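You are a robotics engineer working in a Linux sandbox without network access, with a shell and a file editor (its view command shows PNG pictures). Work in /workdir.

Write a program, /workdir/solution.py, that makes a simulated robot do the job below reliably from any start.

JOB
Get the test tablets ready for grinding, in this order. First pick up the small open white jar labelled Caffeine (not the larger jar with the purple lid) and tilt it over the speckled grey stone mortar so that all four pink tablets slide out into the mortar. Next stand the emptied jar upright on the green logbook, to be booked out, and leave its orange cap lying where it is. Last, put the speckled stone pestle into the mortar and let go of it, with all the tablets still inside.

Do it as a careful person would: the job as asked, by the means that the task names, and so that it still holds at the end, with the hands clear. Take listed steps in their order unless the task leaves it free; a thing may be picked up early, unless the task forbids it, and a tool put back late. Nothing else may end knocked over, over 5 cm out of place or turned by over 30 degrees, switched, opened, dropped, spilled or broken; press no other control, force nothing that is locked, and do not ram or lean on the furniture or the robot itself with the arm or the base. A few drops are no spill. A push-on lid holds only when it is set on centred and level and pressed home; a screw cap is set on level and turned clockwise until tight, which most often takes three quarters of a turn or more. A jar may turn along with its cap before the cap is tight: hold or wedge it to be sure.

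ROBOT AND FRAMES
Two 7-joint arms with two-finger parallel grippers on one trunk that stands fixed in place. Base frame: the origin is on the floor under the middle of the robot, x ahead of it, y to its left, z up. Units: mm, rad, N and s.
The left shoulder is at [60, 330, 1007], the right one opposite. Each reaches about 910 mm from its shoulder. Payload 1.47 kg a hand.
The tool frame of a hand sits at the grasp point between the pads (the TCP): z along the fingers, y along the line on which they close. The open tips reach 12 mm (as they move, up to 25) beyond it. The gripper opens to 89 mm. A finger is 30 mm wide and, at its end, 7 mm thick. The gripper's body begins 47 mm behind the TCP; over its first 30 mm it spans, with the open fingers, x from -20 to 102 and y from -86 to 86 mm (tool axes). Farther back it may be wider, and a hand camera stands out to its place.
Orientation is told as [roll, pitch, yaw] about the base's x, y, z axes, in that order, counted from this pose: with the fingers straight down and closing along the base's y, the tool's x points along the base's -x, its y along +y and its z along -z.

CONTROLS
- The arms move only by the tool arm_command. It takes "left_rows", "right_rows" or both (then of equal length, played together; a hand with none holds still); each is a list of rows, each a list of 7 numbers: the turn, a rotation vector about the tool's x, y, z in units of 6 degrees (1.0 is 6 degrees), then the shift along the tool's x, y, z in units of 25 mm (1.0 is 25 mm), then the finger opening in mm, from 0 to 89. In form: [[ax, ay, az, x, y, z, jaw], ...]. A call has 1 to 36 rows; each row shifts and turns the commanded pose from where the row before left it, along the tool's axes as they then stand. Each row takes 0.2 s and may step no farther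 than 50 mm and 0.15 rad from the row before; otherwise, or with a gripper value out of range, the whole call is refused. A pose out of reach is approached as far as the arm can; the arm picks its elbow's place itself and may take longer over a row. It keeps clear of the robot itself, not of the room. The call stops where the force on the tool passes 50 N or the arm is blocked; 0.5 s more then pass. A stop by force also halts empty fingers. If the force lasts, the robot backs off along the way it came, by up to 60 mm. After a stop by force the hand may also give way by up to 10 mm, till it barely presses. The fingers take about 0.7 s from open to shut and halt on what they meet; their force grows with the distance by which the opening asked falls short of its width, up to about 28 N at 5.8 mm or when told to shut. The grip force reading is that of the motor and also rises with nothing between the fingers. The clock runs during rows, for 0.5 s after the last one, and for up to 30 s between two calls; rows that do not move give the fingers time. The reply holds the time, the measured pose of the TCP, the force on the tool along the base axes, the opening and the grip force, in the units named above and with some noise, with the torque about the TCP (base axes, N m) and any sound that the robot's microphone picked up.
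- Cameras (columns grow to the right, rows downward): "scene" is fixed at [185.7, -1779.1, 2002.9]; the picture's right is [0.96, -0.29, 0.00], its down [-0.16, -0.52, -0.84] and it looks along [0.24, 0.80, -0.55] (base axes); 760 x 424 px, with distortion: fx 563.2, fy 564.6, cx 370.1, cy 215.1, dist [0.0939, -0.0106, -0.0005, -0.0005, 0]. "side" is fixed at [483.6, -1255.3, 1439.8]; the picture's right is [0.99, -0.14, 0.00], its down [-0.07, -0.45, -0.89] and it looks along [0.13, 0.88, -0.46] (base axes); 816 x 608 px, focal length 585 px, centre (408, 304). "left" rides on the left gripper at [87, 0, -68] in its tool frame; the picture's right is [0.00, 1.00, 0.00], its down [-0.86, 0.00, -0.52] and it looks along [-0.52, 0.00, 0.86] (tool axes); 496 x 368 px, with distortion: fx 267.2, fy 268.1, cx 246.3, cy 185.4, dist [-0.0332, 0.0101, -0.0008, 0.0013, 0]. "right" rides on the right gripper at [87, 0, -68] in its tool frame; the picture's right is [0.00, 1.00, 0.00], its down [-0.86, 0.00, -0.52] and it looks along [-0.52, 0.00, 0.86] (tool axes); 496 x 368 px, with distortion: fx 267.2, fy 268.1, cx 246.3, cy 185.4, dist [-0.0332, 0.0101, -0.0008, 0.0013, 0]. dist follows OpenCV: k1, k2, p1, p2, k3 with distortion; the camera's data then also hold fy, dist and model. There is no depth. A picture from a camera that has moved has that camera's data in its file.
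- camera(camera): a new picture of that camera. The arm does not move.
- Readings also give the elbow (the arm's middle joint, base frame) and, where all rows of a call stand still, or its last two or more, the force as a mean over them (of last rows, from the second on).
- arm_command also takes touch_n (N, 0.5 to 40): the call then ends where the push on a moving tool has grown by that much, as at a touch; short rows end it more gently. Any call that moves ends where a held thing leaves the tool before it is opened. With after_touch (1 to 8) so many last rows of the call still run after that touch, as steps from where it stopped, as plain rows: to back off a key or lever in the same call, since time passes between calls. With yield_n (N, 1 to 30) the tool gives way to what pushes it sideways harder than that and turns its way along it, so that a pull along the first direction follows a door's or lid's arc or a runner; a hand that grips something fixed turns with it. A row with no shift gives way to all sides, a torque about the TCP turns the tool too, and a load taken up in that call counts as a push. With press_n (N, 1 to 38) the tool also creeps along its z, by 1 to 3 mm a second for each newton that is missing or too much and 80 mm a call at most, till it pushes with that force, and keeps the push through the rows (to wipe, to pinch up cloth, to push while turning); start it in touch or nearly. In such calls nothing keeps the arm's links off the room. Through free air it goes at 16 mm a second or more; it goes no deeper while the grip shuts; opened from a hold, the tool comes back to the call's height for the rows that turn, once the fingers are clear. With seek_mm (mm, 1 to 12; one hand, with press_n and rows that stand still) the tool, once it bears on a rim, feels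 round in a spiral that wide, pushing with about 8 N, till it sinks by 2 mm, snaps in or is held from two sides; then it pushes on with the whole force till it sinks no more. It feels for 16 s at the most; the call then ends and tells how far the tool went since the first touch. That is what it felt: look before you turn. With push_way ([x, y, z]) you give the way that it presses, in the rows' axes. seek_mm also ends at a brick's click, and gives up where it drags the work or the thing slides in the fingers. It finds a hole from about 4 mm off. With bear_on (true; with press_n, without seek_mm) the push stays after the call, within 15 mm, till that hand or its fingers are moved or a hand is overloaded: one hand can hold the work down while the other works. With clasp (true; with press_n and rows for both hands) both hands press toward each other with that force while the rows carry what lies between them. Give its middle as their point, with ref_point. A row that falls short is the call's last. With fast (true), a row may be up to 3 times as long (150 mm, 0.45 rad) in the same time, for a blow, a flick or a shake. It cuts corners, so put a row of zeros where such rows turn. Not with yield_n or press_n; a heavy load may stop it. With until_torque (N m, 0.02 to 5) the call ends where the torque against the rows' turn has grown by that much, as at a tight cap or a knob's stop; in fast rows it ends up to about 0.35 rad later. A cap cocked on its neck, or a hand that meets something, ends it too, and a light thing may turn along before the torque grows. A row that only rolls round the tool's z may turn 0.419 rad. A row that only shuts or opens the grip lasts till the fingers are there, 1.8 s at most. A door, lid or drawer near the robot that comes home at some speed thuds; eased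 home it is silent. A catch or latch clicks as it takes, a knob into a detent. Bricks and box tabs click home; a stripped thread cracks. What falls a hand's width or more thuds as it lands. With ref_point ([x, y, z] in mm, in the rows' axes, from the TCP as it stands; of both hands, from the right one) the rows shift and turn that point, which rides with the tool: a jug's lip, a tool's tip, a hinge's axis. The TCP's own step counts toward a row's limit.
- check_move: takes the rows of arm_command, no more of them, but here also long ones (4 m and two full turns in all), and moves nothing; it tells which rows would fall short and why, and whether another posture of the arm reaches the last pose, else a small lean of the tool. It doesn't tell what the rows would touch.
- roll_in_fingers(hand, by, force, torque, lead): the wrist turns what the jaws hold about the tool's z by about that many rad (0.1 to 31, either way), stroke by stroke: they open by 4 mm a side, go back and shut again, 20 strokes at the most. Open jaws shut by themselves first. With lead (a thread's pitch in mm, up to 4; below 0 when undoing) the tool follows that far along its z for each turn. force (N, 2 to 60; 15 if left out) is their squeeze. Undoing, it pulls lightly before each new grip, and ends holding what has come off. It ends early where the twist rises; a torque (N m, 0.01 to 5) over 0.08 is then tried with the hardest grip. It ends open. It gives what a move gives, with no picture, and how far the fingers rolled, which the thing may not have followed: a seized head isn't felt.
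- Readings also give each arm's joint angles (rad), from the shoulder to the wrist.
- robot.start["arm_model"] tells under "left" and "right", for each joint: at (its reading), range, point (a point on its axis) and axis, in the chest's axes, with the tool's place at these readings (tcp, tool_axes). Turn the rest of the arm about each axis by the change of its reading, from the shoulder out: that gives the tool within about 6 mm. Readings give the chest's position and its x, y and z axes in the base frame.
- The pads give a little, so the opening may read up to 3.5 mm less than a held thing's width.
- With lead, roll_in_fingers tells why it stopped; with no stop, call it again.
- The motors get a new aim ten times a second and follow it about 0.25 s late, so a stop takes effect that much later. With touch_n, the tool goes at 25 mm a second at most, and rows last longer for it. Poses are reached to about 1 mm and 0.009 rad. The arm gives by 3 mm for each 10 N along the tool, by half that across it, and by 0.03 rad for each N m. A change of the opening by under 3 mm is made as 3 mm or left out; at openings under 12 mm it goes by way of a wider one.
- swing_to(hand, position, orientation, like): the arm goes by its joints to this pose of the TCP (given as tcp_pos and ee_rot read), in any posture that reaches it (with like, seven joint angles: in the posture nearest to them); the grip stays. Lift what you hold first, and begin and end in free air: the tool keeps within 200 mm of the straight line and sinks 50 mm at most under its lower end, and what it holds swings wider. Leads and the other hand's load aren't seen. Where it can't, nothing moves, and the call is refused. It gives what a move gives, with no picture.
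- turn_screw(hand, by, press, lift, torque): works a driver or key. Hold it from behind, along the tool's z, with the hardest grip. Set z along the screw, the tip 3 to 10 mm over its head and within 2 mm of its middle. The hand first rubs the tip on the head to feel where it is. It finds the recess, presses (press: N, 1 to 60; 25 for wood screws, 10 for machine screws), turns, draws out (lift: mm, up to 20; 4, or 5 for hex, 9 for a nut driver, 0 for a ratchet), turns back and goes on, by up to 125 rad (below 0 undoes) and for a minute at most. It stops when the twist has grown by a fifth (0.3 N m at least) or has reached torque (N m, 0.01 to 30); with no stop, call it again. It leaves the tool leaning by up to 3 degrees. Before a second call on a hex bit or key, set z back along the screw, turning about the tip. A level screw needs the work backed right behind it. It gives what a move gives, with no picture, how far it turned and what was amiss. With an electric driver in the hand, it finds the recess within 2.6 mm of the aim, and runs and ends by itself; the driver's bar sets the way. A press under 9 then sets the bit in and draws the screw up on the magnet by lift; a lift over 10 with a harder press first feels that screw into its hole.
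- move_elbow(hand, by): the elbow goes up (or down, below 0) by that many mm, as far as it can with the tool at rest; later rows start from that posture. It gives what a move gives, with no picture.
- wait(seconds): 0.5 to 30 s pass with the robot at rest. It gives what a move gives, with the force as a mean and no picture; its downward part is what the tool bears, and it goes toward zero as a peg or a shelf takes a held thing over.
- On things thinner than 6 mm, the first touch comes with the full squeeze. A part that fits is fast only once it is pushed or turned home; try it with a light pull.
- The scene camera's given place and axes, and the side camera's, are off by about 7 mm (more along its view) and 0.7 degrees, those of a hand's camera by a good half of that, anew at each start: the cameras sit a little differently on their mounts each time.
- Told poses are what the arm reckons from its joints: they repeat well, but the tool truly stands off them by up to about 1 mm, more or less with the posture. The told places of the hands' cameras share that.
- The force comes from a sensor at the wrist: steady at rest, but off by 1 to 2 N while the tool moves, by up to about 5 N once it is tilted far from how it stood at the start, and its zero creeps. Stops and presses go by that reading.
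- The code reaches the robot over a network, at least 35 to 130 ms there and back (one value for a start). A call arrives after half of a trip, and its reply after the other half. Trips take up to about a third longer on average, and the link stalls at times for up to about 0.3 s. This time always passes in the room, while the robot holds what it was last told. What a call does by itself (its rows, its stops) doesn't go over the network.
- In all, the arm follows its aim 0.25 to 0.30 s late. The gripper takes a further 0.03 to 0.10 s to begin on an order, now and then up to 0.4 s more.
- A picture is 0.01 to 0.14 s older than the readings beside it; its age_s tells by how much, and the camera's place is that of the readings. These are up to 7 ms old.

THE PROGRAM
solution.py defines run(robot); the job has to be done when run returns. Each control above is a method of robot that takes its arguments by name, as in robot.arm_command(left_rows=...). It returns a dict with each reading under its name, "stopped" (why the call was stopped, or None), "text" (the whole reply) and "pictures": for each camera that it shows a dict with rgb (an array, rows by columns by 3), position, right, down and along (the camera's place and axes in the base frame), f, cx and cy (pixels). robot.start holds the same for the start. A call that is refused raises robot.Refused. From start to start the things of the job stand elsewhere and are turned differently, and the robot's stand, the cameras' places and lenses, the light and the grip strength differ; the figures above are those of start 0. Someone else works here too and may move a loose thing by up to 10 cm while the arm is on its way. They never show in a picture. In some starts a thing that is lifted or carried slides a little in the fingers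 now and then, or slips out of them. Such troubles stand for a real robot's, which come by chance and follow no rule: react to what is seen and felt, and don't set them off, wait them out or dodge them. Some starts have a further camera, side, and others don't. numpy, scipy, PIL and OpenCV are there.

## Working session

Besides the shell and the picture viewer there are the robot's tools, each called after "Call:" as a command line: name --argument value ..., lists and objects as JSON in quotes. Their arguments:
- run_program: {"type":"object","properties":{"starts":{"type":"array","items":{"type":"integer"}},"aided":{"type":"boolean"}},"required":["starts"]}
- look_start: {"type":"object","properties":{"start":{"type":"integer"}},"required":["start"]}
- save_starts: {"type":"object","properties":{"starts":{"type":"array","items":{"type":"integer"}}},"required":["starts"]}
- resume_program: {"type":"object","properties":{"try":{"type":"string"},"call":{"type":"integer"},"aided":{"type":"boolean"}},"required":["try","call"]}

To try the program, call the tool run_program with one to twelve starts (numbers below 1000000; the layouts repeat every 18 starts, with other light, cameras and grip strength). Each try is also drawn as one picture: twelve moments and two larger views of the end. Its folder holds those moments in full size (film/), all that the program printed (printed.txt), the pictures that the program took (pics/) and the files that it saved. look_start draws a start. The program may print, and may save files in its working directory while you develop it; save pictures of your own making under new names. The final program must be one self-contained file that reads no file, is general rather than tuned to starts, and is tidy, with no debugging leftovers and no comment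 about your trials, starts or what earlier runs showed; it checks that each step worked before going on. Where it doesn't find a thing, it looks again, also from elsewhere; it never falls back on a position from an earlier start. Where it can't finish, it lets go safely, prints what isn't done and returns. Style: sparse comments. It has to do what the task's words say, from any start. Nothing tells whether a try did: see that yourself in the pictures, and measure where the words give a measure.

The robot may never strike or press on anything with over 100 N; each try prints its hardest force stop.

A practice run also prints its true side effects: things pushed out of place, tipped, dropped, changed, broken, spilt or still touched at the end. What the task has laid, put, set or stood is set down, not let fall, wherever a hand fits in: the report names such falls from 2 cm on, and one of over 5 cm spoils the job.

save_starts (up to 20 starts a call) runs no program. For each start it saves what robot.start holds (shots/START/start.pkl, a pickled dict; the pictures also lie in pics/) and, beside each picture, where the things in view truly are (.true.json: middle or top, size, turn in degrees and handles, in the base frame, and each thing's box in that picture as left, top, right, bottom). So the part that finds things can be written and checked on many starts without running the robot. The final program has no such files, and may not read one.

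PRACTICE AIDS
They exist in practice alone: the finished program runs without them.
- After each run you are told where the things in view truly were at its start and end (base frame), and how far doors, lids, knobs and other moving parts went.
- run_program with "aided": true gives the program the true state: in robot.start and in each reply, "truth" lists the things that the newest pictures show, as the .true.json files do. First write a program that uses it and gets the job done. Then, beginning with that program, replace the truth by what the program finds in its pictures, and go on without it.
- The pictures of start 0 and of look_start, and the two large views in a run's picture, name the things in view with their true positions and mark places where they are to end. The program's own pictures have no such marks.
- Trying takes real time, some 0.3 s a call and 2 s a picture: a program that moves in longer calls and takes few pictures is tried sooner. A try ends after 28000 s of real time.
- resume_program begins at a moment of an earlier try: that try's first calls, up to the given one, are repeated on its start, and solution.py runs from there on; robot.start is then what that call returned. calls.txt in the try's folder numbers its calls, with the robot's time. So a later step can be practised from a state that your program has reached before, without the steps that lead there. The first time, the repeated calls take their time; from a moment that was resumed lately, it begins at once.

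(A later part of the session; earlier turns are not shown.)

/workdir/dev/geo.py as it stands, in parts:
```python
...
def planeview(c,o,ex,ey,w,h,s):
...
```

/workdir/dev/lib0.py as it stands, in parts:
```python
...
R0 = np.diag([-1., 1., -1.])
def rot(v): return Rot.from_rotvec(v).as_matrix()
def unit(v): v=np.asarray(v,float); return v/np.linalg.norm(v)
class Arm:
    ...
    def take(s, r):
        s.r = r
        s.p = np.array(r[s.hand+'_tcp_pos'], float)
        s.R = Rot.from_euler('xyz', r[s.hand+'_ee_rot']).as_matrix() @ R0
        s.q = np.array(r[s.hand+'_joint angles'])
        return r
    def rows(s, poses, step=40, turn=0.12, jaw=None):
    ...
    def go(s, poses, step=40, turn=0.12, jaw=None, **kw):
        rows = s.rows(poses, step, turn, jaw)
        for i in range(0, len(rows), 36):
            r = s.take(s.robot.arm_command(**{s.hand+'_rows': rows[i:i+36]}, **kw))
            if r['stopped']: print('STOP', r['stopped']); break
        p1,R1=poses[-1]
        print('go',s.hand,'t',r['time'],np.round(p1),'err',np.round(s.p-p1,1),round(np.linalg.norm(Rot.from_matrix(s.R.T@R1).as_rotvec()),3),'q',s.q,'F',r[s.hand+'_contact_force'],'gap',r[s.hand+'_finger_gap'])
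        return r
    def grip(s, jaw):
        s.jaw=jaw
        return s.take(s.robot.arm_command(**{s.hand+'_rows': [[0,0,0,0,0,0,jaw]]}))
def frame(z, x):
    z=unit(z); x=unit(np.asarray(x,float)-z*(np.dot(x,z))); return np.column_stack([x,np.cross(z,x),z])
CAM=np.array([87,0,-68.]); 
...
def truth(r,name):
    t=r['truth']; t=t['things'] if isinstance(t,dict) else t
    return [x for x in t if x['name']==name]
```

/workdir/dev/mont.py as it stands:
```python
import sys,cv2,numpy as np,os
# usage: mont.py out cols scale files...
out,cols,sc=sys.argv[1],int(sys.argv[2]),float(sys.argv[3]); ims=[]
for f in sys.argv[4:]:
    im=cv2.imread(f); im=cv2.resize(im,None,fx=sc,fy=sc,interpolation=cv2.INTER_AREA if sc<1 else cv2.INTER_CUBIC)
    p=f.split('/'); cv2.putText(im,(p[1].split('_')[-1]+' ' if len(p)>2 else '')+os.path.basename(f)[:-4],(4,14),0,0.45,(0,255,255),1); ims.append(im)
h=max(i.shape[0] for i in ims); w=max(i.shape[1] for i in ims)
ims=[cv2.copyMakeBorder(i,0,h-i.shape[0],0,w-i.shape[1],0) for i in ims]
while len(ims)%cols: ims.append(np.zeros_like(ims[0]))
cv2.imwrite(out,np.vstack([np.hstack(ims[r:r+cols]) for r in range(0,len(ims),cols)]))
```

View /workdir/v/m.png

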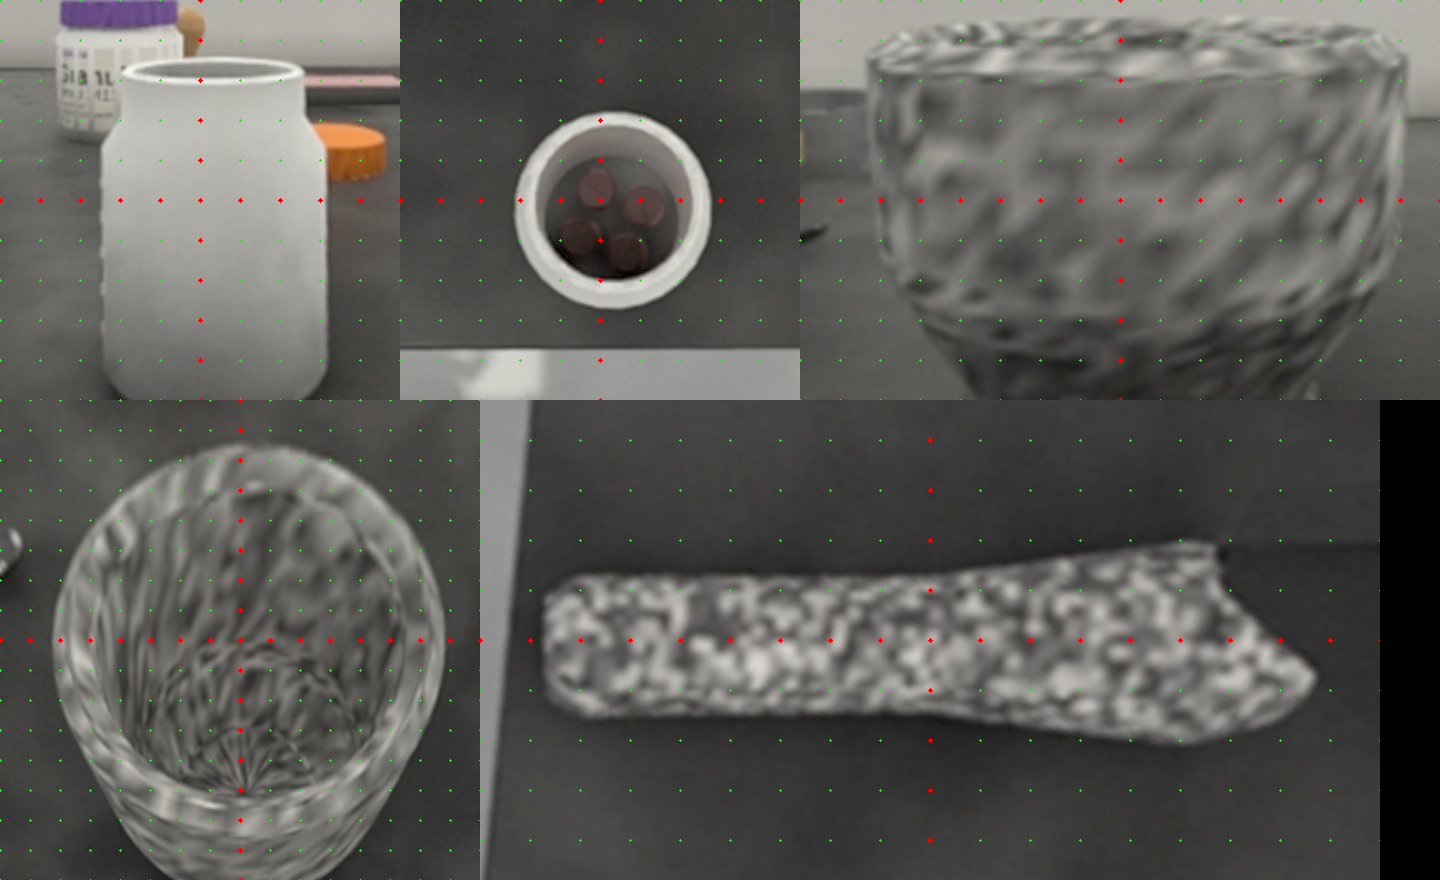

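```bash
cd /workdir; cat > dev/kin0.py <<'EOF'
class Chain:
    def __init__(s, start, hand):
        m=start['arm_model'][hand]; C=np.array(start['chest axes']).T; o=np.array(start['chest position'])
        s.at=np.array(m['at']); s.lo,s.hi=np.array(m['range']).T
        s.pt=np.array(m['point'])@C.T+o; ax=np.array(m['axis'])@C.T; s.ax=ax/np.linalg.norm(ax,axis=1)[:,None]
        s.tcp=C@np.array(m['tcp'])+o; s.R=Rot.from_matrix(C@np.array(m['tool_axes']).T).as_matrix()
    def fk(s,q):
        Rs=Rot.from_rotvec(s.ax*(q-s.at)[:,None]).as_matrix(); R=np.eye(3); t=np.zeros(3); P=[];A=[]
        for i in range(7):
            P.append(R@s.pt[i]+t); A.append(R@s.ax[i])
            t=t+R@(s.pt[i]-Rs[i]@s.pt[i]); R=R@Rs[i]
        return R@s.tcp+t, R@s.R, np.array(P), np.array(A)
    def ik(s,p,R,q,n=40):
        q=np.array(q,float)
        for _ in range(n):
            p0,Rq,P,A=s.fk(q)
            e=np.r_[(p-p0)/300,Rot.from_matrix(R@Rq.T).as_rotvec()]
            if np.linalg.norm(e)<1e-3: return q,True
            J=np.r_[np.cross(A,p0-P).T/300,A.T]
            dq=J.T@np.linalg.solve(J@J.T+1e-4*np.eye(6),e)
            q=np.clip(q+dq*min(1,0.3/np.abs(dq).max()),s.lo,s.hi)
        return q,False
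def grasp_frame(az,a,roll=0):
    z=np.array([np.cos(az)*np.cos(a),np.sin(az)*np.cos(a),-np.sin(a)])
    x=np.array([np.cos(az)*np.sin(a),np.sin(az)*np.sin(a),np.cos(a)])
    return frame(z,x)@rot([0,0,roll])
EOF
cat > dev/k1.py <<'EOF'
np.set_printoptions(precision=2,suppress=True,linewidth=200)
s=pickle.load(open('shots/0/start.pkl','rb')); c=Chain(s,'right'); d=np.radians
a=d(20); u=np.array([np.cos(a),0,-np.sin(a)]); mouth=u*42
for M in ([718,-57],[550,25],[675,187],[552,-19]):
  M=np.array(M+[975.]); rad=np.arctan2(M[1]+330,M[0]-60)
  for daz in (-30,0,30):
    for sg in (1,-1):
        az=rad+d(daz); R=grasp_frame(az,a); q,ok=c.ik(M+[0,0,50]-R@mouth,R,[rad,0,0,1.2,0,0.3,0],100); Q=[q]; oks=ok
        path=[(d(20+40*t),sg*d(170)*t) for t in np.linspace(0,1,25)]+[(d(60-50*t),sg*d(170)) for t in np.linspace(0,1,10)]
        for p,r in path:
            R=grasp_frame(az,p,r); q,ok=c.ik(M-R@mouth,R,q); Q.append(q); oks&=ok
        Q=np.array(Q); print(M[:2],daz,sg,oks,Q[0],Q[25],Q[-1],np.abs(np.diff(Q[1:],axis=0)).max().round(2))
EOF
cat dev/lib0.py dev/kin0.py dev/k1.py > /tmp/t.py; python3 /tmp/t.py
```

```text
[718. -57.] -30 1 False [-0.06  0.54  0.7   1.78 -2.03  0.86  2.07] [ 1.11  1.2  -1.47  1.13  1.13  1.12  3.05] [ 1.49  1.62 -1.55  1.63  1.7   0.15  2.9 ] 0.67
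[718. -57.] -30 -1 True [-0.06  0.54  0.7   1.78 -2.03  0.86  2.07] [-0.09  0.84  0.89  1.19 -1.07  1.07 -1.95] [ 0.02  0.53  0.59  1.77 -2.2   0.92 -0.74] 0.19
[718. -57.] 0 1 True [ 0.39  0.54 -0.    2.   -0.   -0.61  0.  ] [ 0.97  0.84 -0.92  1.25  0.85  0.85  2.57] [ 1.23  0.69 -0.97  1.72  2.92  0.45  0.57] 0.58
[718. -57.] 0 -1 True [ 0.39  0.54 -0.    2.   -0.   -0.61  0.  ] [-0.19  0.84  0.92  1.25 -0.86  0.85 -2.57] [-0.44  0.69  0.97  1.72 -2.92  0.45 -0.57] 0.58
[718. -57.] 30 1 True [ 0.84  0.54 -0.7   1.78  2.03  0.86 -2.07] [ 0.88  0.84 -0.89  1.19  1.08  1.07  1.95] [ 0.76  0.53 -0.59  1.77  2.2   0.92  0.75] 0.19
[718. -57.] 30 -1 False [ 0.84  0.54 -0.7   1.78  2.03  0.86 -2.07] [-0.32  1.2   1.47  1.13 -1.13  1.12 -3.05] [-0.7   1.63  1.55  1.63 -1.7   0.16 -2.9 ] 0.68
[550.  25.] -30 1 True [-1.08 -1.07  1.55  2.31 -0.57 -0.28  1.64] [-1.4  -0.81  1.77  1.76  0.79  0.77  3.05] [-1.29 -0.88  2.07  2.14  1.04 -0.54  3.01] 0.2
[550.  25.] -30 -1 True [-1.08 -1.07  1.55  2.31 -0.57 -0.28  1.64] [-2.11 -0.29  2.71  1.84 -0.25  0.6  -2.24] [-1.46 -0.26  2.17  2.15 -2.1   0.66 -0.38] 0.29
[550.  25.] 0 1 True [ 0.63  0.28 -0.    2.42 -0.   -0.79  0.  ] [ 1.66  0.6  -1.21  1.81  0.9   0.7   2.41] [ 1.98  0.55 -1.4   2.18  2.95  0.58  0.51] 0.55
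[550.  25.] 0 -1 True [ 0.63  0.28 -0.    2.42 -0.   -0.79  0.  ] [-0.41  0.6   1.21  1.81 -0.9   0.7  -2.41] [-0.73  0.55  1.4   2.18 -2.95  0.58 -0.52] 0.55
[550.  25.] 30 1 True [ 2.34 -1.07 -1.55  2.31  0.57 -0.28 -1.64] [ 3.05 -0.36 -2.37  1.84  0.03  0.58  2.39] [ 2.39 -1.28 -1.55  2.32  0.26 -0.39  1.45] 0.24
[550.  25.] 30 -1 True [ 2.34 -1.07 -1.55  2.31  0.57 -0.28 -1.64] [ 2.65 -0.82 -1.77  1.76 -0.79  0.78 -3.05] [ 2.55 -0.88 -2.07  2.13 -1.04 -0.53 -3.01] 0.2
[675. 187.] -30 1 False [ 0.62  0.76  0.26  1.32 -1.81  0.68  1.91] [ 0.84  1.21 -0.45  0.36  0.18  1.15  3.05] [ 0.93  1.25  0.01  0.58  1.59 -0.77  1.57] 3.69
[675. 187.] -30 -1 False [ 0.62  0.76  0.26  1.32 -1.81  0.68  1.91] [ 0.82  1.08 -0.29  0.57  0.    1.05 -2.41] [ 1.46  1.27 -1.32  1.39 -0.26 -0.03 -1.49] 0.86
[675. 187.] 0 1 False [ 0.7   0.79  0.    1.55 -0.   -0.41  0.  ] [ 0.71  1.17 -0.01  0.39  0.    1.04  2.98] [ 0.73  0.89 -0.04  1.41  0.01 -0.56  2.99] 0.71
[675. 187.] 0 -1 False [ 0.7   0.79  0.    1.55 -0.   -0.41  0.  ] [ 0.69  1.12  0.01  0.49 -0.    1.01 -2.98] [ 0.7   1.98  0.02 -0.05  0.02  2.62 -2.97] 1.28
[675. 187.] 30 1 False [ 0.78  0.76 -0.26  1.32  1.81  0.68 -1.91] [0.57 1.04 0.29 0.65 0.   1.02 2.41] [-0.06  1.27  1.32  1.39  0.26 -0.03  1.49] 0.85
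[675. 187.] 30 -1 False [ 0.78  0.76 -0.26  1.32  1.81  0.68 -1.91] [ 0.56  1.21  0.45  0.36 -0.17  1.15 -3.05] [-0.04  1.84  1.91  1.2  -1.57  0.4  -3.05] 1.05
[552. -19.] -30 1 True [-1.07 -1.06  1.52  2.41 -0.48 -0.3   1.55] [-1.37 -0.76  1.73  1.86  0.76  0.73  3.05] [-1.29 -0.84  2.03  2.23  1.01 -0.56  3.05] 0.18
[552. -19.] -30 -1 True [-1.07 -1.06  1.52  2.41 -0.48 -0.3   1.55] [-1.94 -0.24  2.48  1.94 -0.21  0.57 -2.27] [-1.22 -0.27  1.87  2.22 -2.11  0.63 -0.34] 0.29
[552. -19.] 0 1 True [ 0.56  0.23 -0.    2.51 -0.   -0.82  0.  ] [ 1.73  0.6  -1.34  1.91  0.95  0.7   2.37] [ 2.06  0.63 -1.54  2.27  2.92  0.61  0.62] 0.56
[552. -19.] 0 -1 True [ 0.56  0.23 -0.    2.51 -0.   -0.82  0.  ] [-0.61  0.6   1.34  1.91 -0.95  0.7  -2.37] [-0.94  0.63  1.54  2.27 -2.92  0.61 -0.62] 0.56
[552. -19.] 30 1 True [ 2.19 -1.06 -1.52  2.41  0.48 -0.3  -1.55] [ 3.05 -0.24 -2.46  1.94  0.21  0.57  2.27] [ 2.28 -0.35 -1.78  2.21  2.1   0.57  0.29] 0.29
[552. -19.] 30 -1 True [ 2.19 -1.06 -1.52  2.41  0.48 -0.3  -1.55] [ 2.5  -0.77 -1.72  1.86 -0.76  0.73 -3.05] [ 2.41 -0.84 -2.03  2.23 -1.01 -0.56 -3.05] 0.18
```

```bash
cd /workdir; cat > dev/e2.py <<'EOF'
np.set_printoptions(precision=2,suppress=True,linewidth=200)
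def run(robot):
    A=Arm(robot,'right'); L=Arm(robot,'left'); c=Chain(robot.start,'right'); d=np.radians
    T={n:np.array(truth(robot.start,n)[0]['centre']) for n in ['tablet jar','mortar','pestle','sample logbook']}
    L.go([([380,400,1250],R0)]); A.take(L.r)
    J=T['tablet jar'].copy(); J[2]=850+30; M=T['mortar'].copy(); M[2]=940
    a=d(20); az=np.arctan2(J[1]+330,J[0]-60); R=grasp_frame(az,a); u=np.array([np.cos(a),0,-np.sin(a)]); mouth=u*42
    pre=J-R[:,2]*90+[0,0,80]
    q,ok=c.ik(pre,R,[az,0,0,1.5,0,0,0],100); print(q,ok)
    r=A.take(robot.swing_to(hand='right',position=list(pre),orientation=list(Rot.from_matrix(R@R0).as_euler('xyz')),like=list(q))); print(r['text'])
    robot.camera(camera='right')
    A.go([(J-R[:,2]*70,R)]); robot.camera(camera='right')
    A.go([(J,R)],step=15); robot.camera(camera='right'); robot.camera(camera='side')
    r=A.grip(0); print(r['right_finger_gap'],r['right_grip_force'],r['right_contact_force'])
    A.go([(J+[0,0,130],R)],step=20); robot.camera(camera='right')
    az=np.arctan2(M[1]+330,M[0]-60)
    def P(p,r,h):
        R=grasp_frame(az,d(p),d(r)); return M+[0,0,h]-R@mouth,R
    A.go([P(20,0,110)],step=25)
    A.go([P(20+40*t,-165*t,110-65*t) for t in np.linspace(0.05,1,20)],turn=0.149)
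    for p in (60,50,45,40,35,30,25,20,15,10):
        A.go([P(p,-165,45)],turn=0.05)
        robot.wait(seconds=0.5)
        r=robot.camera(camera='right')
        print('pitch',p,'phi',np.degrees(-np.arcsin((A.R@u)[2])).round(1),[ (np.array(t['centre'])-M).tolist() for t in truth(r,'tablet')],[(t['centre'],t['tilt']) for t in truth(r,'tablet jar')])
        if p in(60,10): robot.camera(camera='side')
    A.go([P(p,-165,45) for p in (20,30,40,50,60)])
    A.go([P(20+40*t,-165*t,110-65*t) for t in np.linspace(0.95,0,20)],turn=0.149)
    r=robot.camera(camera='right')
    B=T['sample logbook'].copy(); B[2]=863+30; az=np.arctan2(B[1]+330,B[0]-60); R=grasp_frame(az,a)
    A.go([(B+[0,0,120],R)],step=30)
    A.go([(B+[0,0,10],R)],step=20)
    A.go([(B+[0,0,-6],R)],step=2,touch_n=3)
    A.grip(89)
    A.go([(A.p-R[:,2]*70,R),(A.p-R[:,2]*70+[0,0,100],R)],step=20)
    r=robot.camera(camera='right')
EOF
cat dev/lib0.py dev/kin0.py dev/e2.py > solution.py
```

```text
(no output)
```

Call:
run_program --starts '[0]' --aided true

```text
start 0: the program ran to its end; ended at 65 s after 54 calls; force stops 0; side effects: none; picture: runs/003_start0/film.png
truly, at the start (base frame, mm): tablet jar middle [595.0, -288.0, 886.0], turned 120.0 degrees; mortar middle [718.0, -57.0, 895.0], turned -176.0 degrees; sample logbook middle [627.0, -675.0, 856.0], turned 24.0 degrees; pestle middle [632.0, 362.0, 869.0], turned 6.0 degrees
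truly, at the end (base frame, mm): tablet jar middle [627.0, -675.0, 899.0], turned 84.0 degrees; mortar middle [718.0, -57.0, 895.0], turned -176.0 degrees; sample logbook middle [627.0, -675.0, 856.0], turned 24.0 degrees; pestle middle [632.0, 362.0, 869.0], turned 6.0 degrees; release card middle [810.0, -620.0, 851.0], turned -90.0 degrees; quarantine label middle [808.0, -855.0, 901.0], turned -93.0 degrees; quarantined carton middle [808.0, -850.0, 875.0], turned -93.0 degrees; prep bench sixth top drawer middle [744.0, -740.0, 691.0], slid to 0.0 (shut 0.0, open 380.0); tablet jar cap middle [770.0, -351.0, 858.0], turned -90.0 degrees; marker pen middle [930.0, -650.0, 859.0], turned -90.0 degrees
truly, parts that move: prep bench fifth drawer slides from 0 (shut) to 380 (open) mm: 0 at the start, 0 to 0 on the way, 0 at the end; prep bench fourth drawer slides from 0 (shut) to 380 (open) mm: 0 at the start, 0 to 0 on the way, 0 at the end; prep bench sixth top drawer slides from 0 (shut) to 380 (open) mm: 0 at the start, 0 to 0 on the way, 0 at the end; prep bench sixth medium drawer slides from 0 (shut) to 380 (open) mm: 0 at the start, 0 to 0 on the way, 0 at the end
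8.0], [60.0, 18.0, 59.0], [62.0, 4.0, 56.0]] [([750.0, -53.0, 999.0], 113)]
go right t 29.4 [ 755.  -53. 1005.] err [-0.   0.5 -0.3] 0.005 q [-0.19  0.61  0.65  1.6  -0.99  0.25 -2.2 ] F [0.3, 1.0, -0.1] gap 52.8
pitch 40 phi 28.1 [[30.0, 0.0, 39.0], [22.0, -18.0, -59.0]] [([749.0, -53.0, 1001.0], 118)]
go right t 31.6 [ 753.  -54. 1008.] err [ 0.2 -0.8  0.1] 0.002 q [-0.11  0.57  0.49  1.63 -1.15  0.09 -1.99] F [0.4, 0.6, -0.2] gap 52.8
pitch 35 phi 33.1 [[30.0, 0.0, 42.0]] [([748.0, -54.0, 1004.0], 123)]
go right t 34.0 [ 751.  -54. 1011.] err [-0.4 -0.  -0.1] 0.003 q [ 0.11  0.55  0.17  1.57 -1.55 -0.08 -1.48] F [0.4, 0.7, -0.1] gap 52.8
pitch 30 phi 38.1 [[23.0, 0.0, 41.0]] [([746.0, -54.0, 1006.0], 128)]
go right t 36.2 [ 749.  -55. 1013.] err [ 0.6  0.8 -0.4] 0.004 q [-0.02  0.57  0.38  1.48 -2.29  0.01 -0.81] F [-0.1, 0.9, -0.5] gap 52.8
pitch 25 phi 42.9 [[24.0, 0.0, 43.0]] [([745.0, -55.0, 1009.0], 133)]
go right t 38.4 [ 746.  -56. 1016.] err [ 0.1 -0.8  0.2] 0.0 q [-0.19  0.59  0.63  1.54 -2.59  0.15 -0.61] F [0.4, 0.9, -0.5] gap 52.8
pitch 20 phi 47.4 [[23.0, 0.0, 45.0]] [([742.0, -57.0, 1011.0], 137)]
go right t 40.6 [ 744.  -57. 1018.] err [-0.7  0.3 -0.4] 0.004 q [-0.3   0.6   0.78  1.62 -2.79  0.28 -0.48] F [0.3, 0.9, -0.2] gap 52.8
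pitch 15 phi 51.9 [] [([740.0, -57.0, 1013.0], 142)]
go right t 42.8 [ 741.  -58. 1020.] err [ 0.1 -0.8  2.3] 0.014 q [-0.37  0.61  0.86  1.69 -2.92  0.38 -0.39] F [-1.3, -0.5, 3.9] gap 52.8
pitch 10 phi 55.9 [] [([738.0, -59.0, 1017.0], 146)]
go right t 47.1 [759. -51. 992.] err [ 0.9  0.5 -1.9] 0.019 q [-0.13  0.77  0.79  1.28 -0.71  0.78 -2.53] F [0.1, 0.5, -0.3] gap 52.8
go right t 51.8 [ 718.  -57. 1008.] err [-0.1  0.2  0.3] 0.005 q [ 0.31  0.48  0.12  1.99  0.07 -0.55 -0.1 ] F [0.1, 0.9, -0.3] gap 52.8
go right t 56.7 [ 627. -675. 1013.] err [-1.   1.4 -0.8] 0.002 q [-0.34  0.35 -0.25  2.2  -0.1  -0.63  0.15] F [-0.2, 1.6, -0.4] gap 52.8
go right t 58.5 [ 627. -675.  903.] err [-0.4 -1.1  0.2] 0.008 q [-0.36  0.65 -0.24  2.16 -0.05 -0.87  0.17] F [-0.1, 1.1, -0.2] gap 52.8
STOP stopped in row 8 (right hand): the force on the tool changed by as much as was asked; the commanded pose now lies on the row's line, as far along as the tool got
go right t 60.8 [ 627. -675.  887.] err [ 0.2 -0.4  6.3] 0.0 q [-0.36  0.68 -0.23  2.15 -0.06 -0.89  0.17] F [-0.2, 0.9, 0.4] gap 52.8
go right t 64.5 [ 571. -641. 1017.] err [-0.4 -0.4  0.4] 0.002 q [-0.3   0.17 -0.27  2.44 -0.06 -0.69  0.08] F [-0.3, 1.0, -0.1] gap 88.3
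```

```bash
cd /workdir; cut -c1-260 runs/003_start0/printed.txt | grep -E '^(go|pitch|5|\[)' | head -14; ls runs/003_start0/pics | grep png | tr '\n' ' '; python3 dev/mont.py v/m.png 4 0.75 $(ls runs/003_start0/pics/*_right.png | tail -n +2)
```

```text
go left t 2.3 [ 380  400 1250] err [ 0.3 -0.6 -0.2] 0.003 q [ 0.75 -0.43 -0.61  1.51 -0.26  1.98 -3.06] F [0.0, -0.8, 0.0] gap 89.0
[ 0.08 -0.13 -0.    2.96 -0.   -0.9  -0.  ] True
go right t 7.7 [ 529. -293.  904.] err [-0.4  0.3  0.2] 0.002 q [ 0.07  0.36  0.01  2.83  0.   -1.28 -0.01] F [0.0, 1.0, -0.1] gap 89.0
go right t 9.4 [ 595. -288.  880.] err [0.6 0.1 0.3] 0.003 q [ 0.07  0.53  0.01  2.59 -0.   -1.2  -0.01] F [0.0, 1.0, -0.1] gap 89.0
52.8 27.7 [0.0, 0.8, -0.2]
go right t 13.4 [ 595. -288. 1010.] err [ 0.6 -0.5  0.6] 0.005 q [ 0.07  0.02  0.01  2.66 -0.01 -0.76  0.01] F [0.1, 0.7, -0.7] gap 52.8
go right t 16.4 [ 718.  -57. 1008.] err [ 0.7 -0.2  0.5] 0.007 q [ 0.29  0.49  0.14  1.99  0.09 -0.56 -0.13] F [0.3, 0.9, -0.3] gap 52.8
go right t 21.3 [759. -51. 992.] err [ 0.6 -1.1 -0.5] 0.005 q [-0.13  0.79  0.8   1.25 -0.73  0.83 -2.54] F [0.1, 0.4, -0.1] gap 52.8
go right t 22.2 [759. -51. 992.] err [-0.1  0.5 -0.2] 0.005 q [-0.13  0.79  0.81  1.25 -0.73  0.83 -2.54] F [0.3, 0.6, -0.1] gap 52.8
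pitch 60 phi 9.0 [[64.0, -5.0, 50.0], [27.0, -1.0, 30.0], [63.0, 20.0, 41.0], [64.0, 5.0, 40.0]] [([752.0, -51.0, 990.0], 99)]
go right t 24.9 [757. -52. 999.] err [-0.6  0.1  0.1] 0.003 q [-0.21  0.69  0.78  1.47 -0.82  0.52 -2.41] F [0.3, 0.4, -0.6] gap 52.8
pitch 50 phi 18.9 [[62.0, -6.0, 60.0], [29.0, 0.0, 35.0], [62.0, 19.0, 53.0], [64.0, 5.0, 51.0]] [([750.0, -52.0, 996.0], 109)]
go right t 27.1 [ 756.  -52. 1002.] err [ 0.2 -0.3  1. ] 0.008 q [-0.22  0.65  0.73  1.55 -0.89  0.38 -2.32] F [0.3, 0.6, -0.2] gap 52.8
pitch 45 phi 23.6 [[59.0, -8.0, 64.0], [31.0, 0.0, 38.0], [60.0, 18.0, 59.0], [62.0, 4.0, 56.0]] [([750.0, -53.0, 999.0], 113)]
000_left.png 000_right.png 000_scene.png 000_side.png 004_right.png 006_right.png 008_right.png 009_side.png 013_right.png 019_right.png 020_side.png 023_right.png 027_right.png 030_right.png 034_right.png 037_right.png 040_right.png 044_right.png 047_right.png 051_right.png 052_side.png 056_right.png 064_right.png 
```

View /workdir/v/m.png

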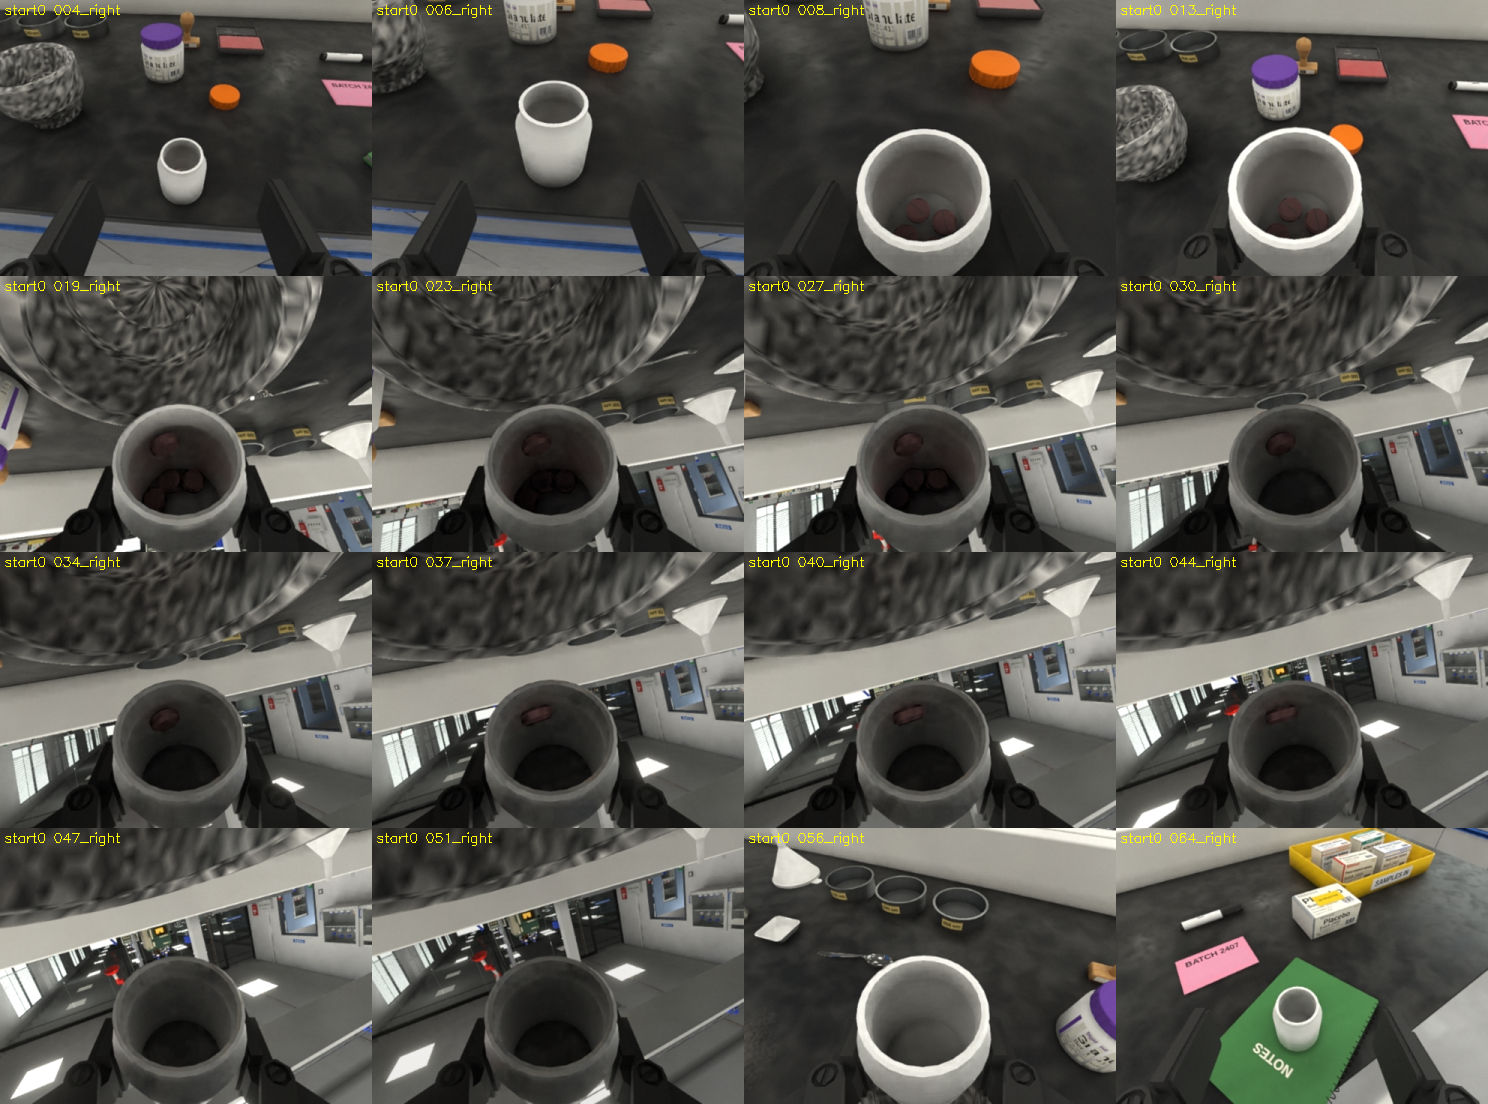

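```bash
cd /workdir; python3 - <<'EOF'
import cv2,numpy as np
d='runs/003_start0/pics/'
ims=[cv2.imread(d+n+'_side.png') for n in ('009','020','052')]
a=cv2.resize(ims[0][200:400,200:450],None,fx=2.5,fy=2.5,interpolation=2)
b=cv2.resize(ims[1][100:300,290:490],None,fx=2.5,fy=2.5,interpolation=2)
c=cv2.resize(ims[2][100:300,290:490],None,fx=2.5,fy=2.5,interpolation=2)
cv2.imwrite('v/m.png',np.hstack([a,b,c]))
EOF
```

```text
(no output)
```

View /workdir/v/m.png

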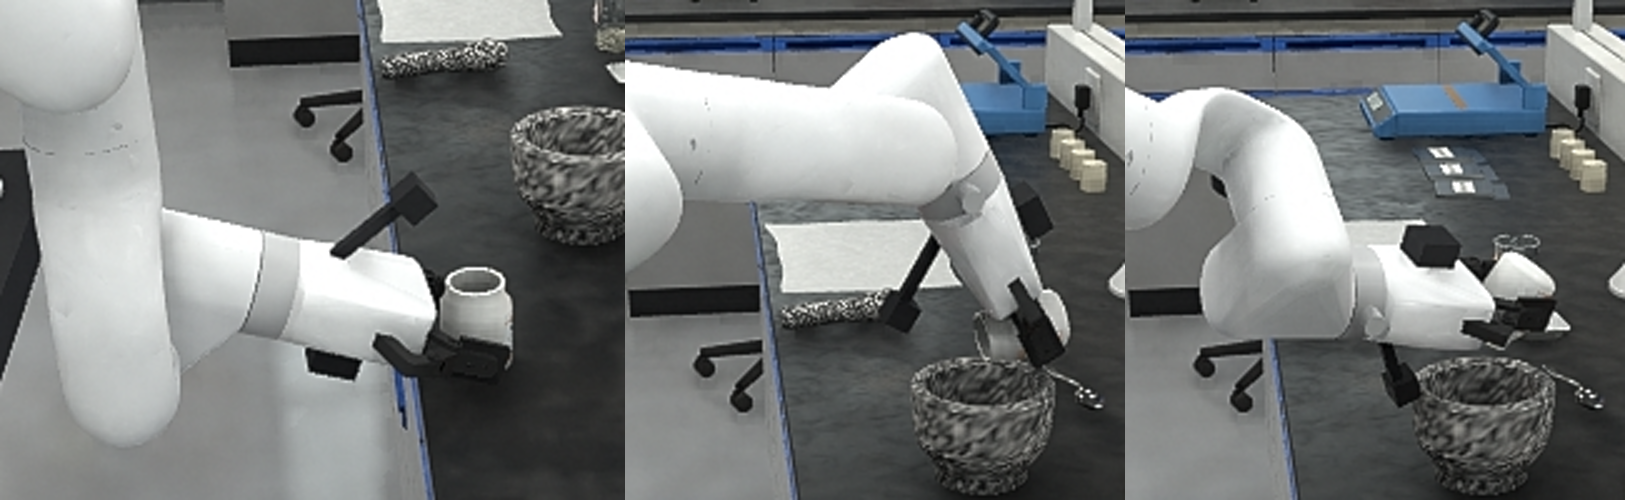

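```bash
cd /workdir; cat > dev/e3.py <<'EOF'
np.set_printoptions(precision=2,suppress=True,linewidth=200)
def run(robot):
    A=Arm(robot,'right'); c=Chain(robot.start,'right'); d=np.radians
    cam=robot.start['pictures']['side']; C=np.array(cam['position'])
    mid=np.array([600,-560,1130.]); v=unit(mid-C)
    z=unit(np.array([1,0,-0.5])-v*np.dot(v,[1,0,-0.5])); x=np.cross(v,z); x*=np.sign(x[2])
    R=frame(z,x); p=mid+z*70
    q,ok=c.ik(p,R,[-0.4,0,0,1.5,0,0,0],100); print(q,ok)
    r=A.take(robot.swing_to(hand='right',position=list(p),orientation=list(Rot.from_matrix(R@R0).as_euler('xyz')),like=list(q)))
    log=[]
    def snap(): log.append((A.p,A.R,A.q,A.jaw,robot.camera(camera='side')['pictures']['side'],robot.camera(camera='right')['pictures']['right']))
    snap()
    R=R@rot([0,0,np.pi/2]); A.go([(p,R)])
    for j in (89,70,53,26,0):
        A.grip(j); snap()
    pickle.dump(log,open('log.pkl','wb'))
EOF
cat dev/lib0.py dev/kin0.py dev/e3.py > solution.py
```

```text
(no output)
```

Call:
run_program --starts '[0]'

```text
start 0: the program ran to its end; ended at 13 s after 19 calls; force stops 0; side effects: none; picture: runs/004_start0/film.png
truly, at the start (base frame, mm): tablet jar middle [595.0, -288.0, 886.0], turned 120.0 degrees; mortar middle [718.0, -57.0, 895.0], turned -176.0 degrees; sample logbook middle [627.0, -675.0, 856.0], turned 24.0 degrees; pestle middle [632.0, 362.0, 869.0], turned 6.0 degrees
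truly, at the end (base frame, mm): tablet jar middle [595.0, -288.0, 886.0], turned 120.0 degrees; mortar middle [718.0, -57.0, 895.0], turned -176.0 degrees; sample logbook middle [627.0, -675.0, 856.0], turned 24.0 degrees; pestle middle [632.0, 362.0, 869.0], turned 6.0 degrees; release card middle [810.0, -620.0, 851.0], turned -90.0 degrees; tablet jar cap middle [770.0, -351.0, 858.0], turned -90.0 degrees; marker pen middle [930.0, -650.0, 859.0], turned -90.0 degrees; quarantine label middle [808.0, -855.0, 901.0], turned -93.0 degrees; quarantined carton middle [808.0, -850.0, 875.0], turned -93.0 degrees; granulate jar cap middle [848.0, -231.0, 927.0], turned -96.0 degrees; ink pad middle [1008.0, -400.0, 858.0], turned -90.0 degrees
[ 1.72 -0.27 -1.97  2.16  0.37 -0.4  -1.  ] True
go right t 7.2 [ 662. -581. 1106.] err [ 0.1 -0.1  1.2] 0.002 q [ 1.63 -0.54 -1.63  2.03  0.95 -0.55 -0.19] F [-0.6, 0.6, -0.1] gap 89.0
```

```bash
cd /workdir; python3 - <<'EOF'
import sys,glob; sys.path.insert(0,'dev')
from geo import *
L=pickle.load(open(sorted(glob.glob('runs/*/log.pkl'))[-1],'rb'))
p,R,q,j,s,h=L[0]
a=planeview(s,p-R[:,2]*130,R[:,2],R[:,0],340,260,2.6)
ims=[]
for p,R,q,j,s,h in L[1:]:
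    ims.append(planeview(s,p-R[:,2]*(130 if j==89 else 40),R[:,2],R[:,1],340 if j==89 else 170,260 if j==89 else 200,2.6))
top=np.hstack([a,ims[0]]); bot=np.hstack(ims[1:]); bot=cv2.copyMakeBorder(bot,0,0,0,max(0,top.shape[1]-bot.shape[1]),0)[:,:top.shape[1]]
cv2.imwrite('v/m.png',np.vstack([top,bot]))
EOF
```

```text
(no output)
```

View /workdir/v/m.png

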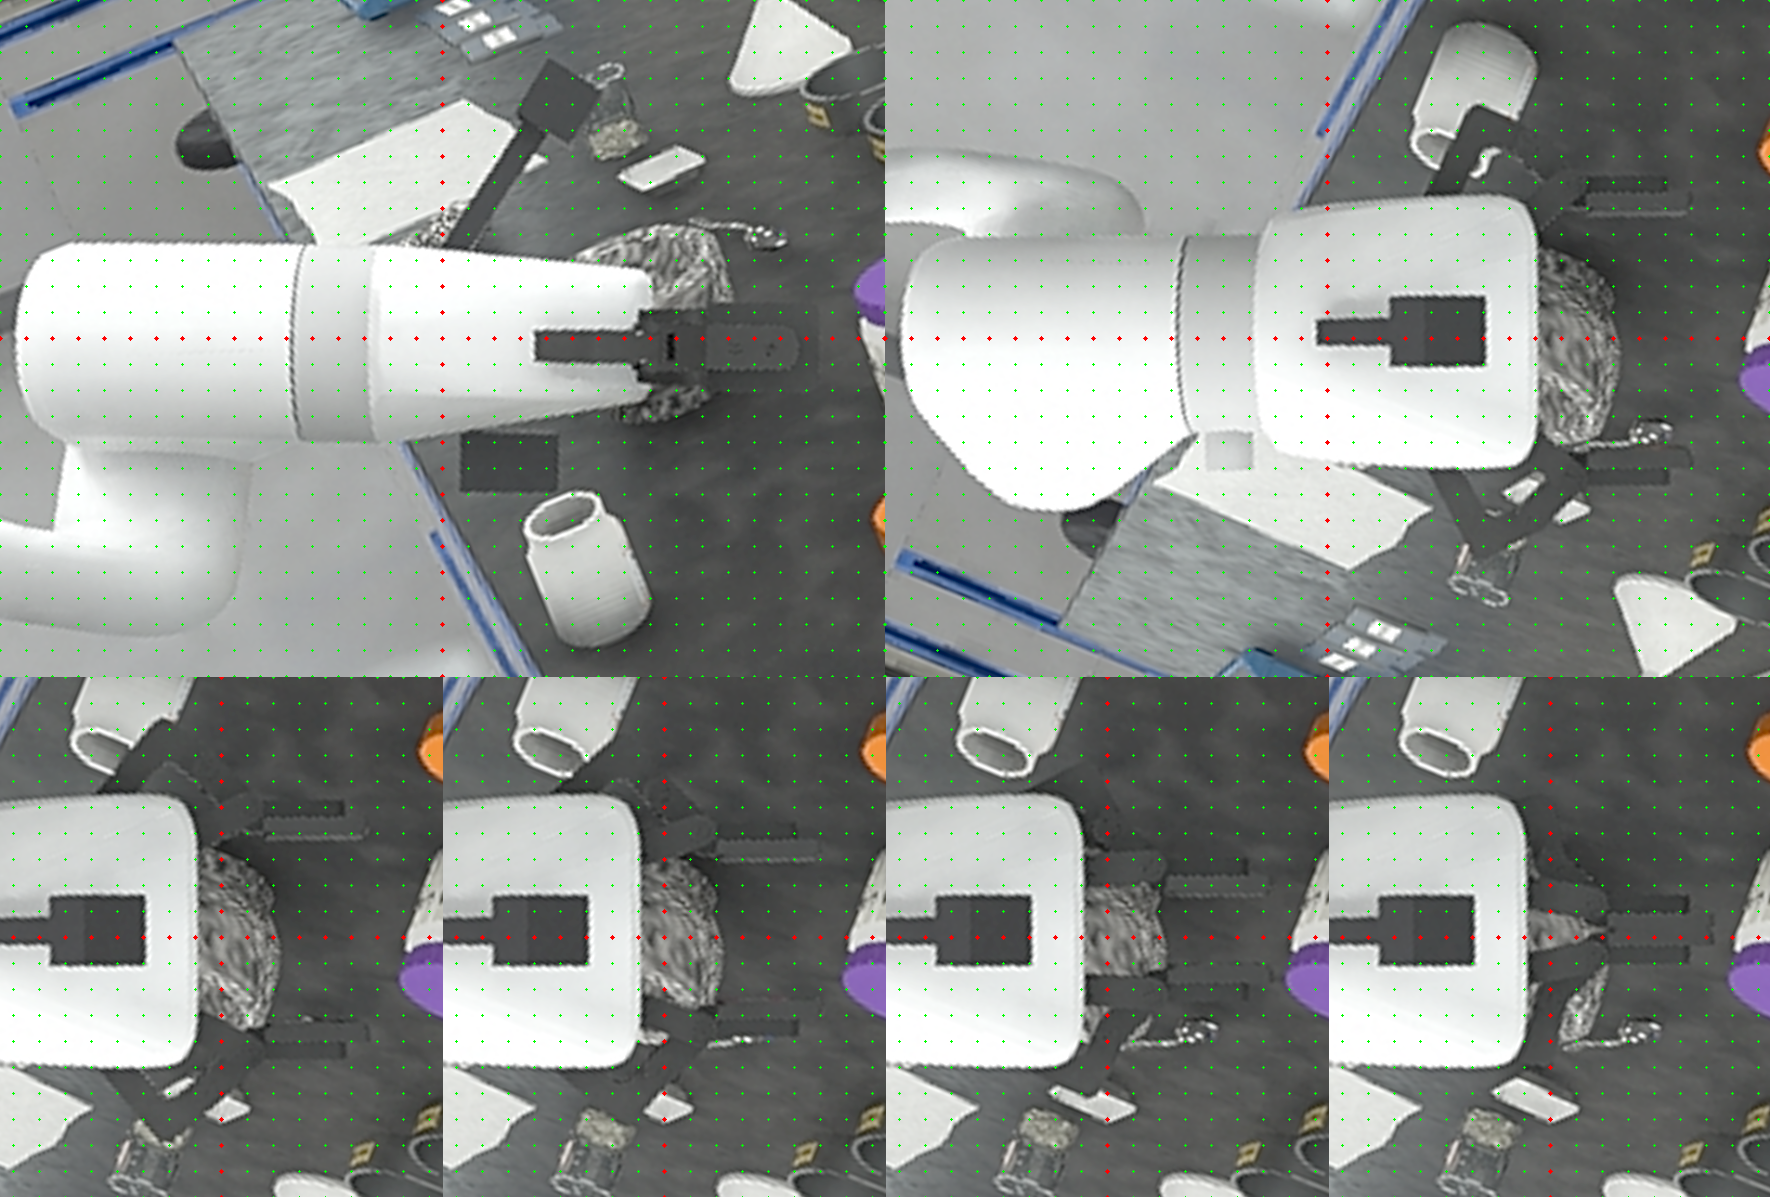

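```bash
cd /workdir; cat > dev/e4.py <<'EOF'
np.set_printoptions(precision=2,suppress=True,linewidth=200)
def run(robot):
    d=np.radians; log=[]; txt=[]
    arms={h:Arm(robot,h) for h in('left','right')}; ch={h:Chain(robot.start,h) for h in arms}
    def pose(h,x,y,az):
        R=grasp_frame(d(az),d(47)); return np.array([x,y,1230.])-R@CAM,R
    def swing(h,p,R):
        q,ok=ch[h].ik(p,R,[0,0,0,1.5,0,0.5,0] ,100)
        r=robot.swing_to(hand=h,position=list(p),orientation=list(Rot.from_matrix(R@R0).as_euler('xyz')),like=list(q)); arms[h].take(r); txt.append((h,q,ok,r['text']))
    def go(h,p,R):
        A=arms[h]; r=A.take(robot.arm_command(**{h+'_rows':A.rows([(p,R)],48,0.14)})); txt.append(r['text'])
    def snap(h):
        r=robot.camera(camera=h); log.append((h,arms[h].p,arms[h].R,r['pictures'][h],r['truth']))
    swing('left',*pose('left',570,430,0)); 
    swing('right',*pose('right',570,-300,0))
    snap('left'); go('left',*pose('left',570,170,0)); snap('left'); go('left',*pose('left',450,430,0))
    snap('right'); go('right',*pose('right',570,-560,0)); snap('right'); 
    txt.append(robot.check_move(right_rows=[[0,0,0,0,-20,0,89],[0,0,40,0,0,0,89],[0,0,0,0,0,20,89]]))
    txt.append(robot.check_move(right_rows=[[0,0,0,0,-20,0,89]]))
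    go('right',*pose('right',570,-40,0)); snap('right')
    r=robot.camera(camera='scene')
    pickle.dump((robot.start,log,txt,r),open('log.pkl','wb'))
EOF
cat dev/lib0.py dev/kin0.py dev/e4.py > solution.py
```

```text
(no output)
```

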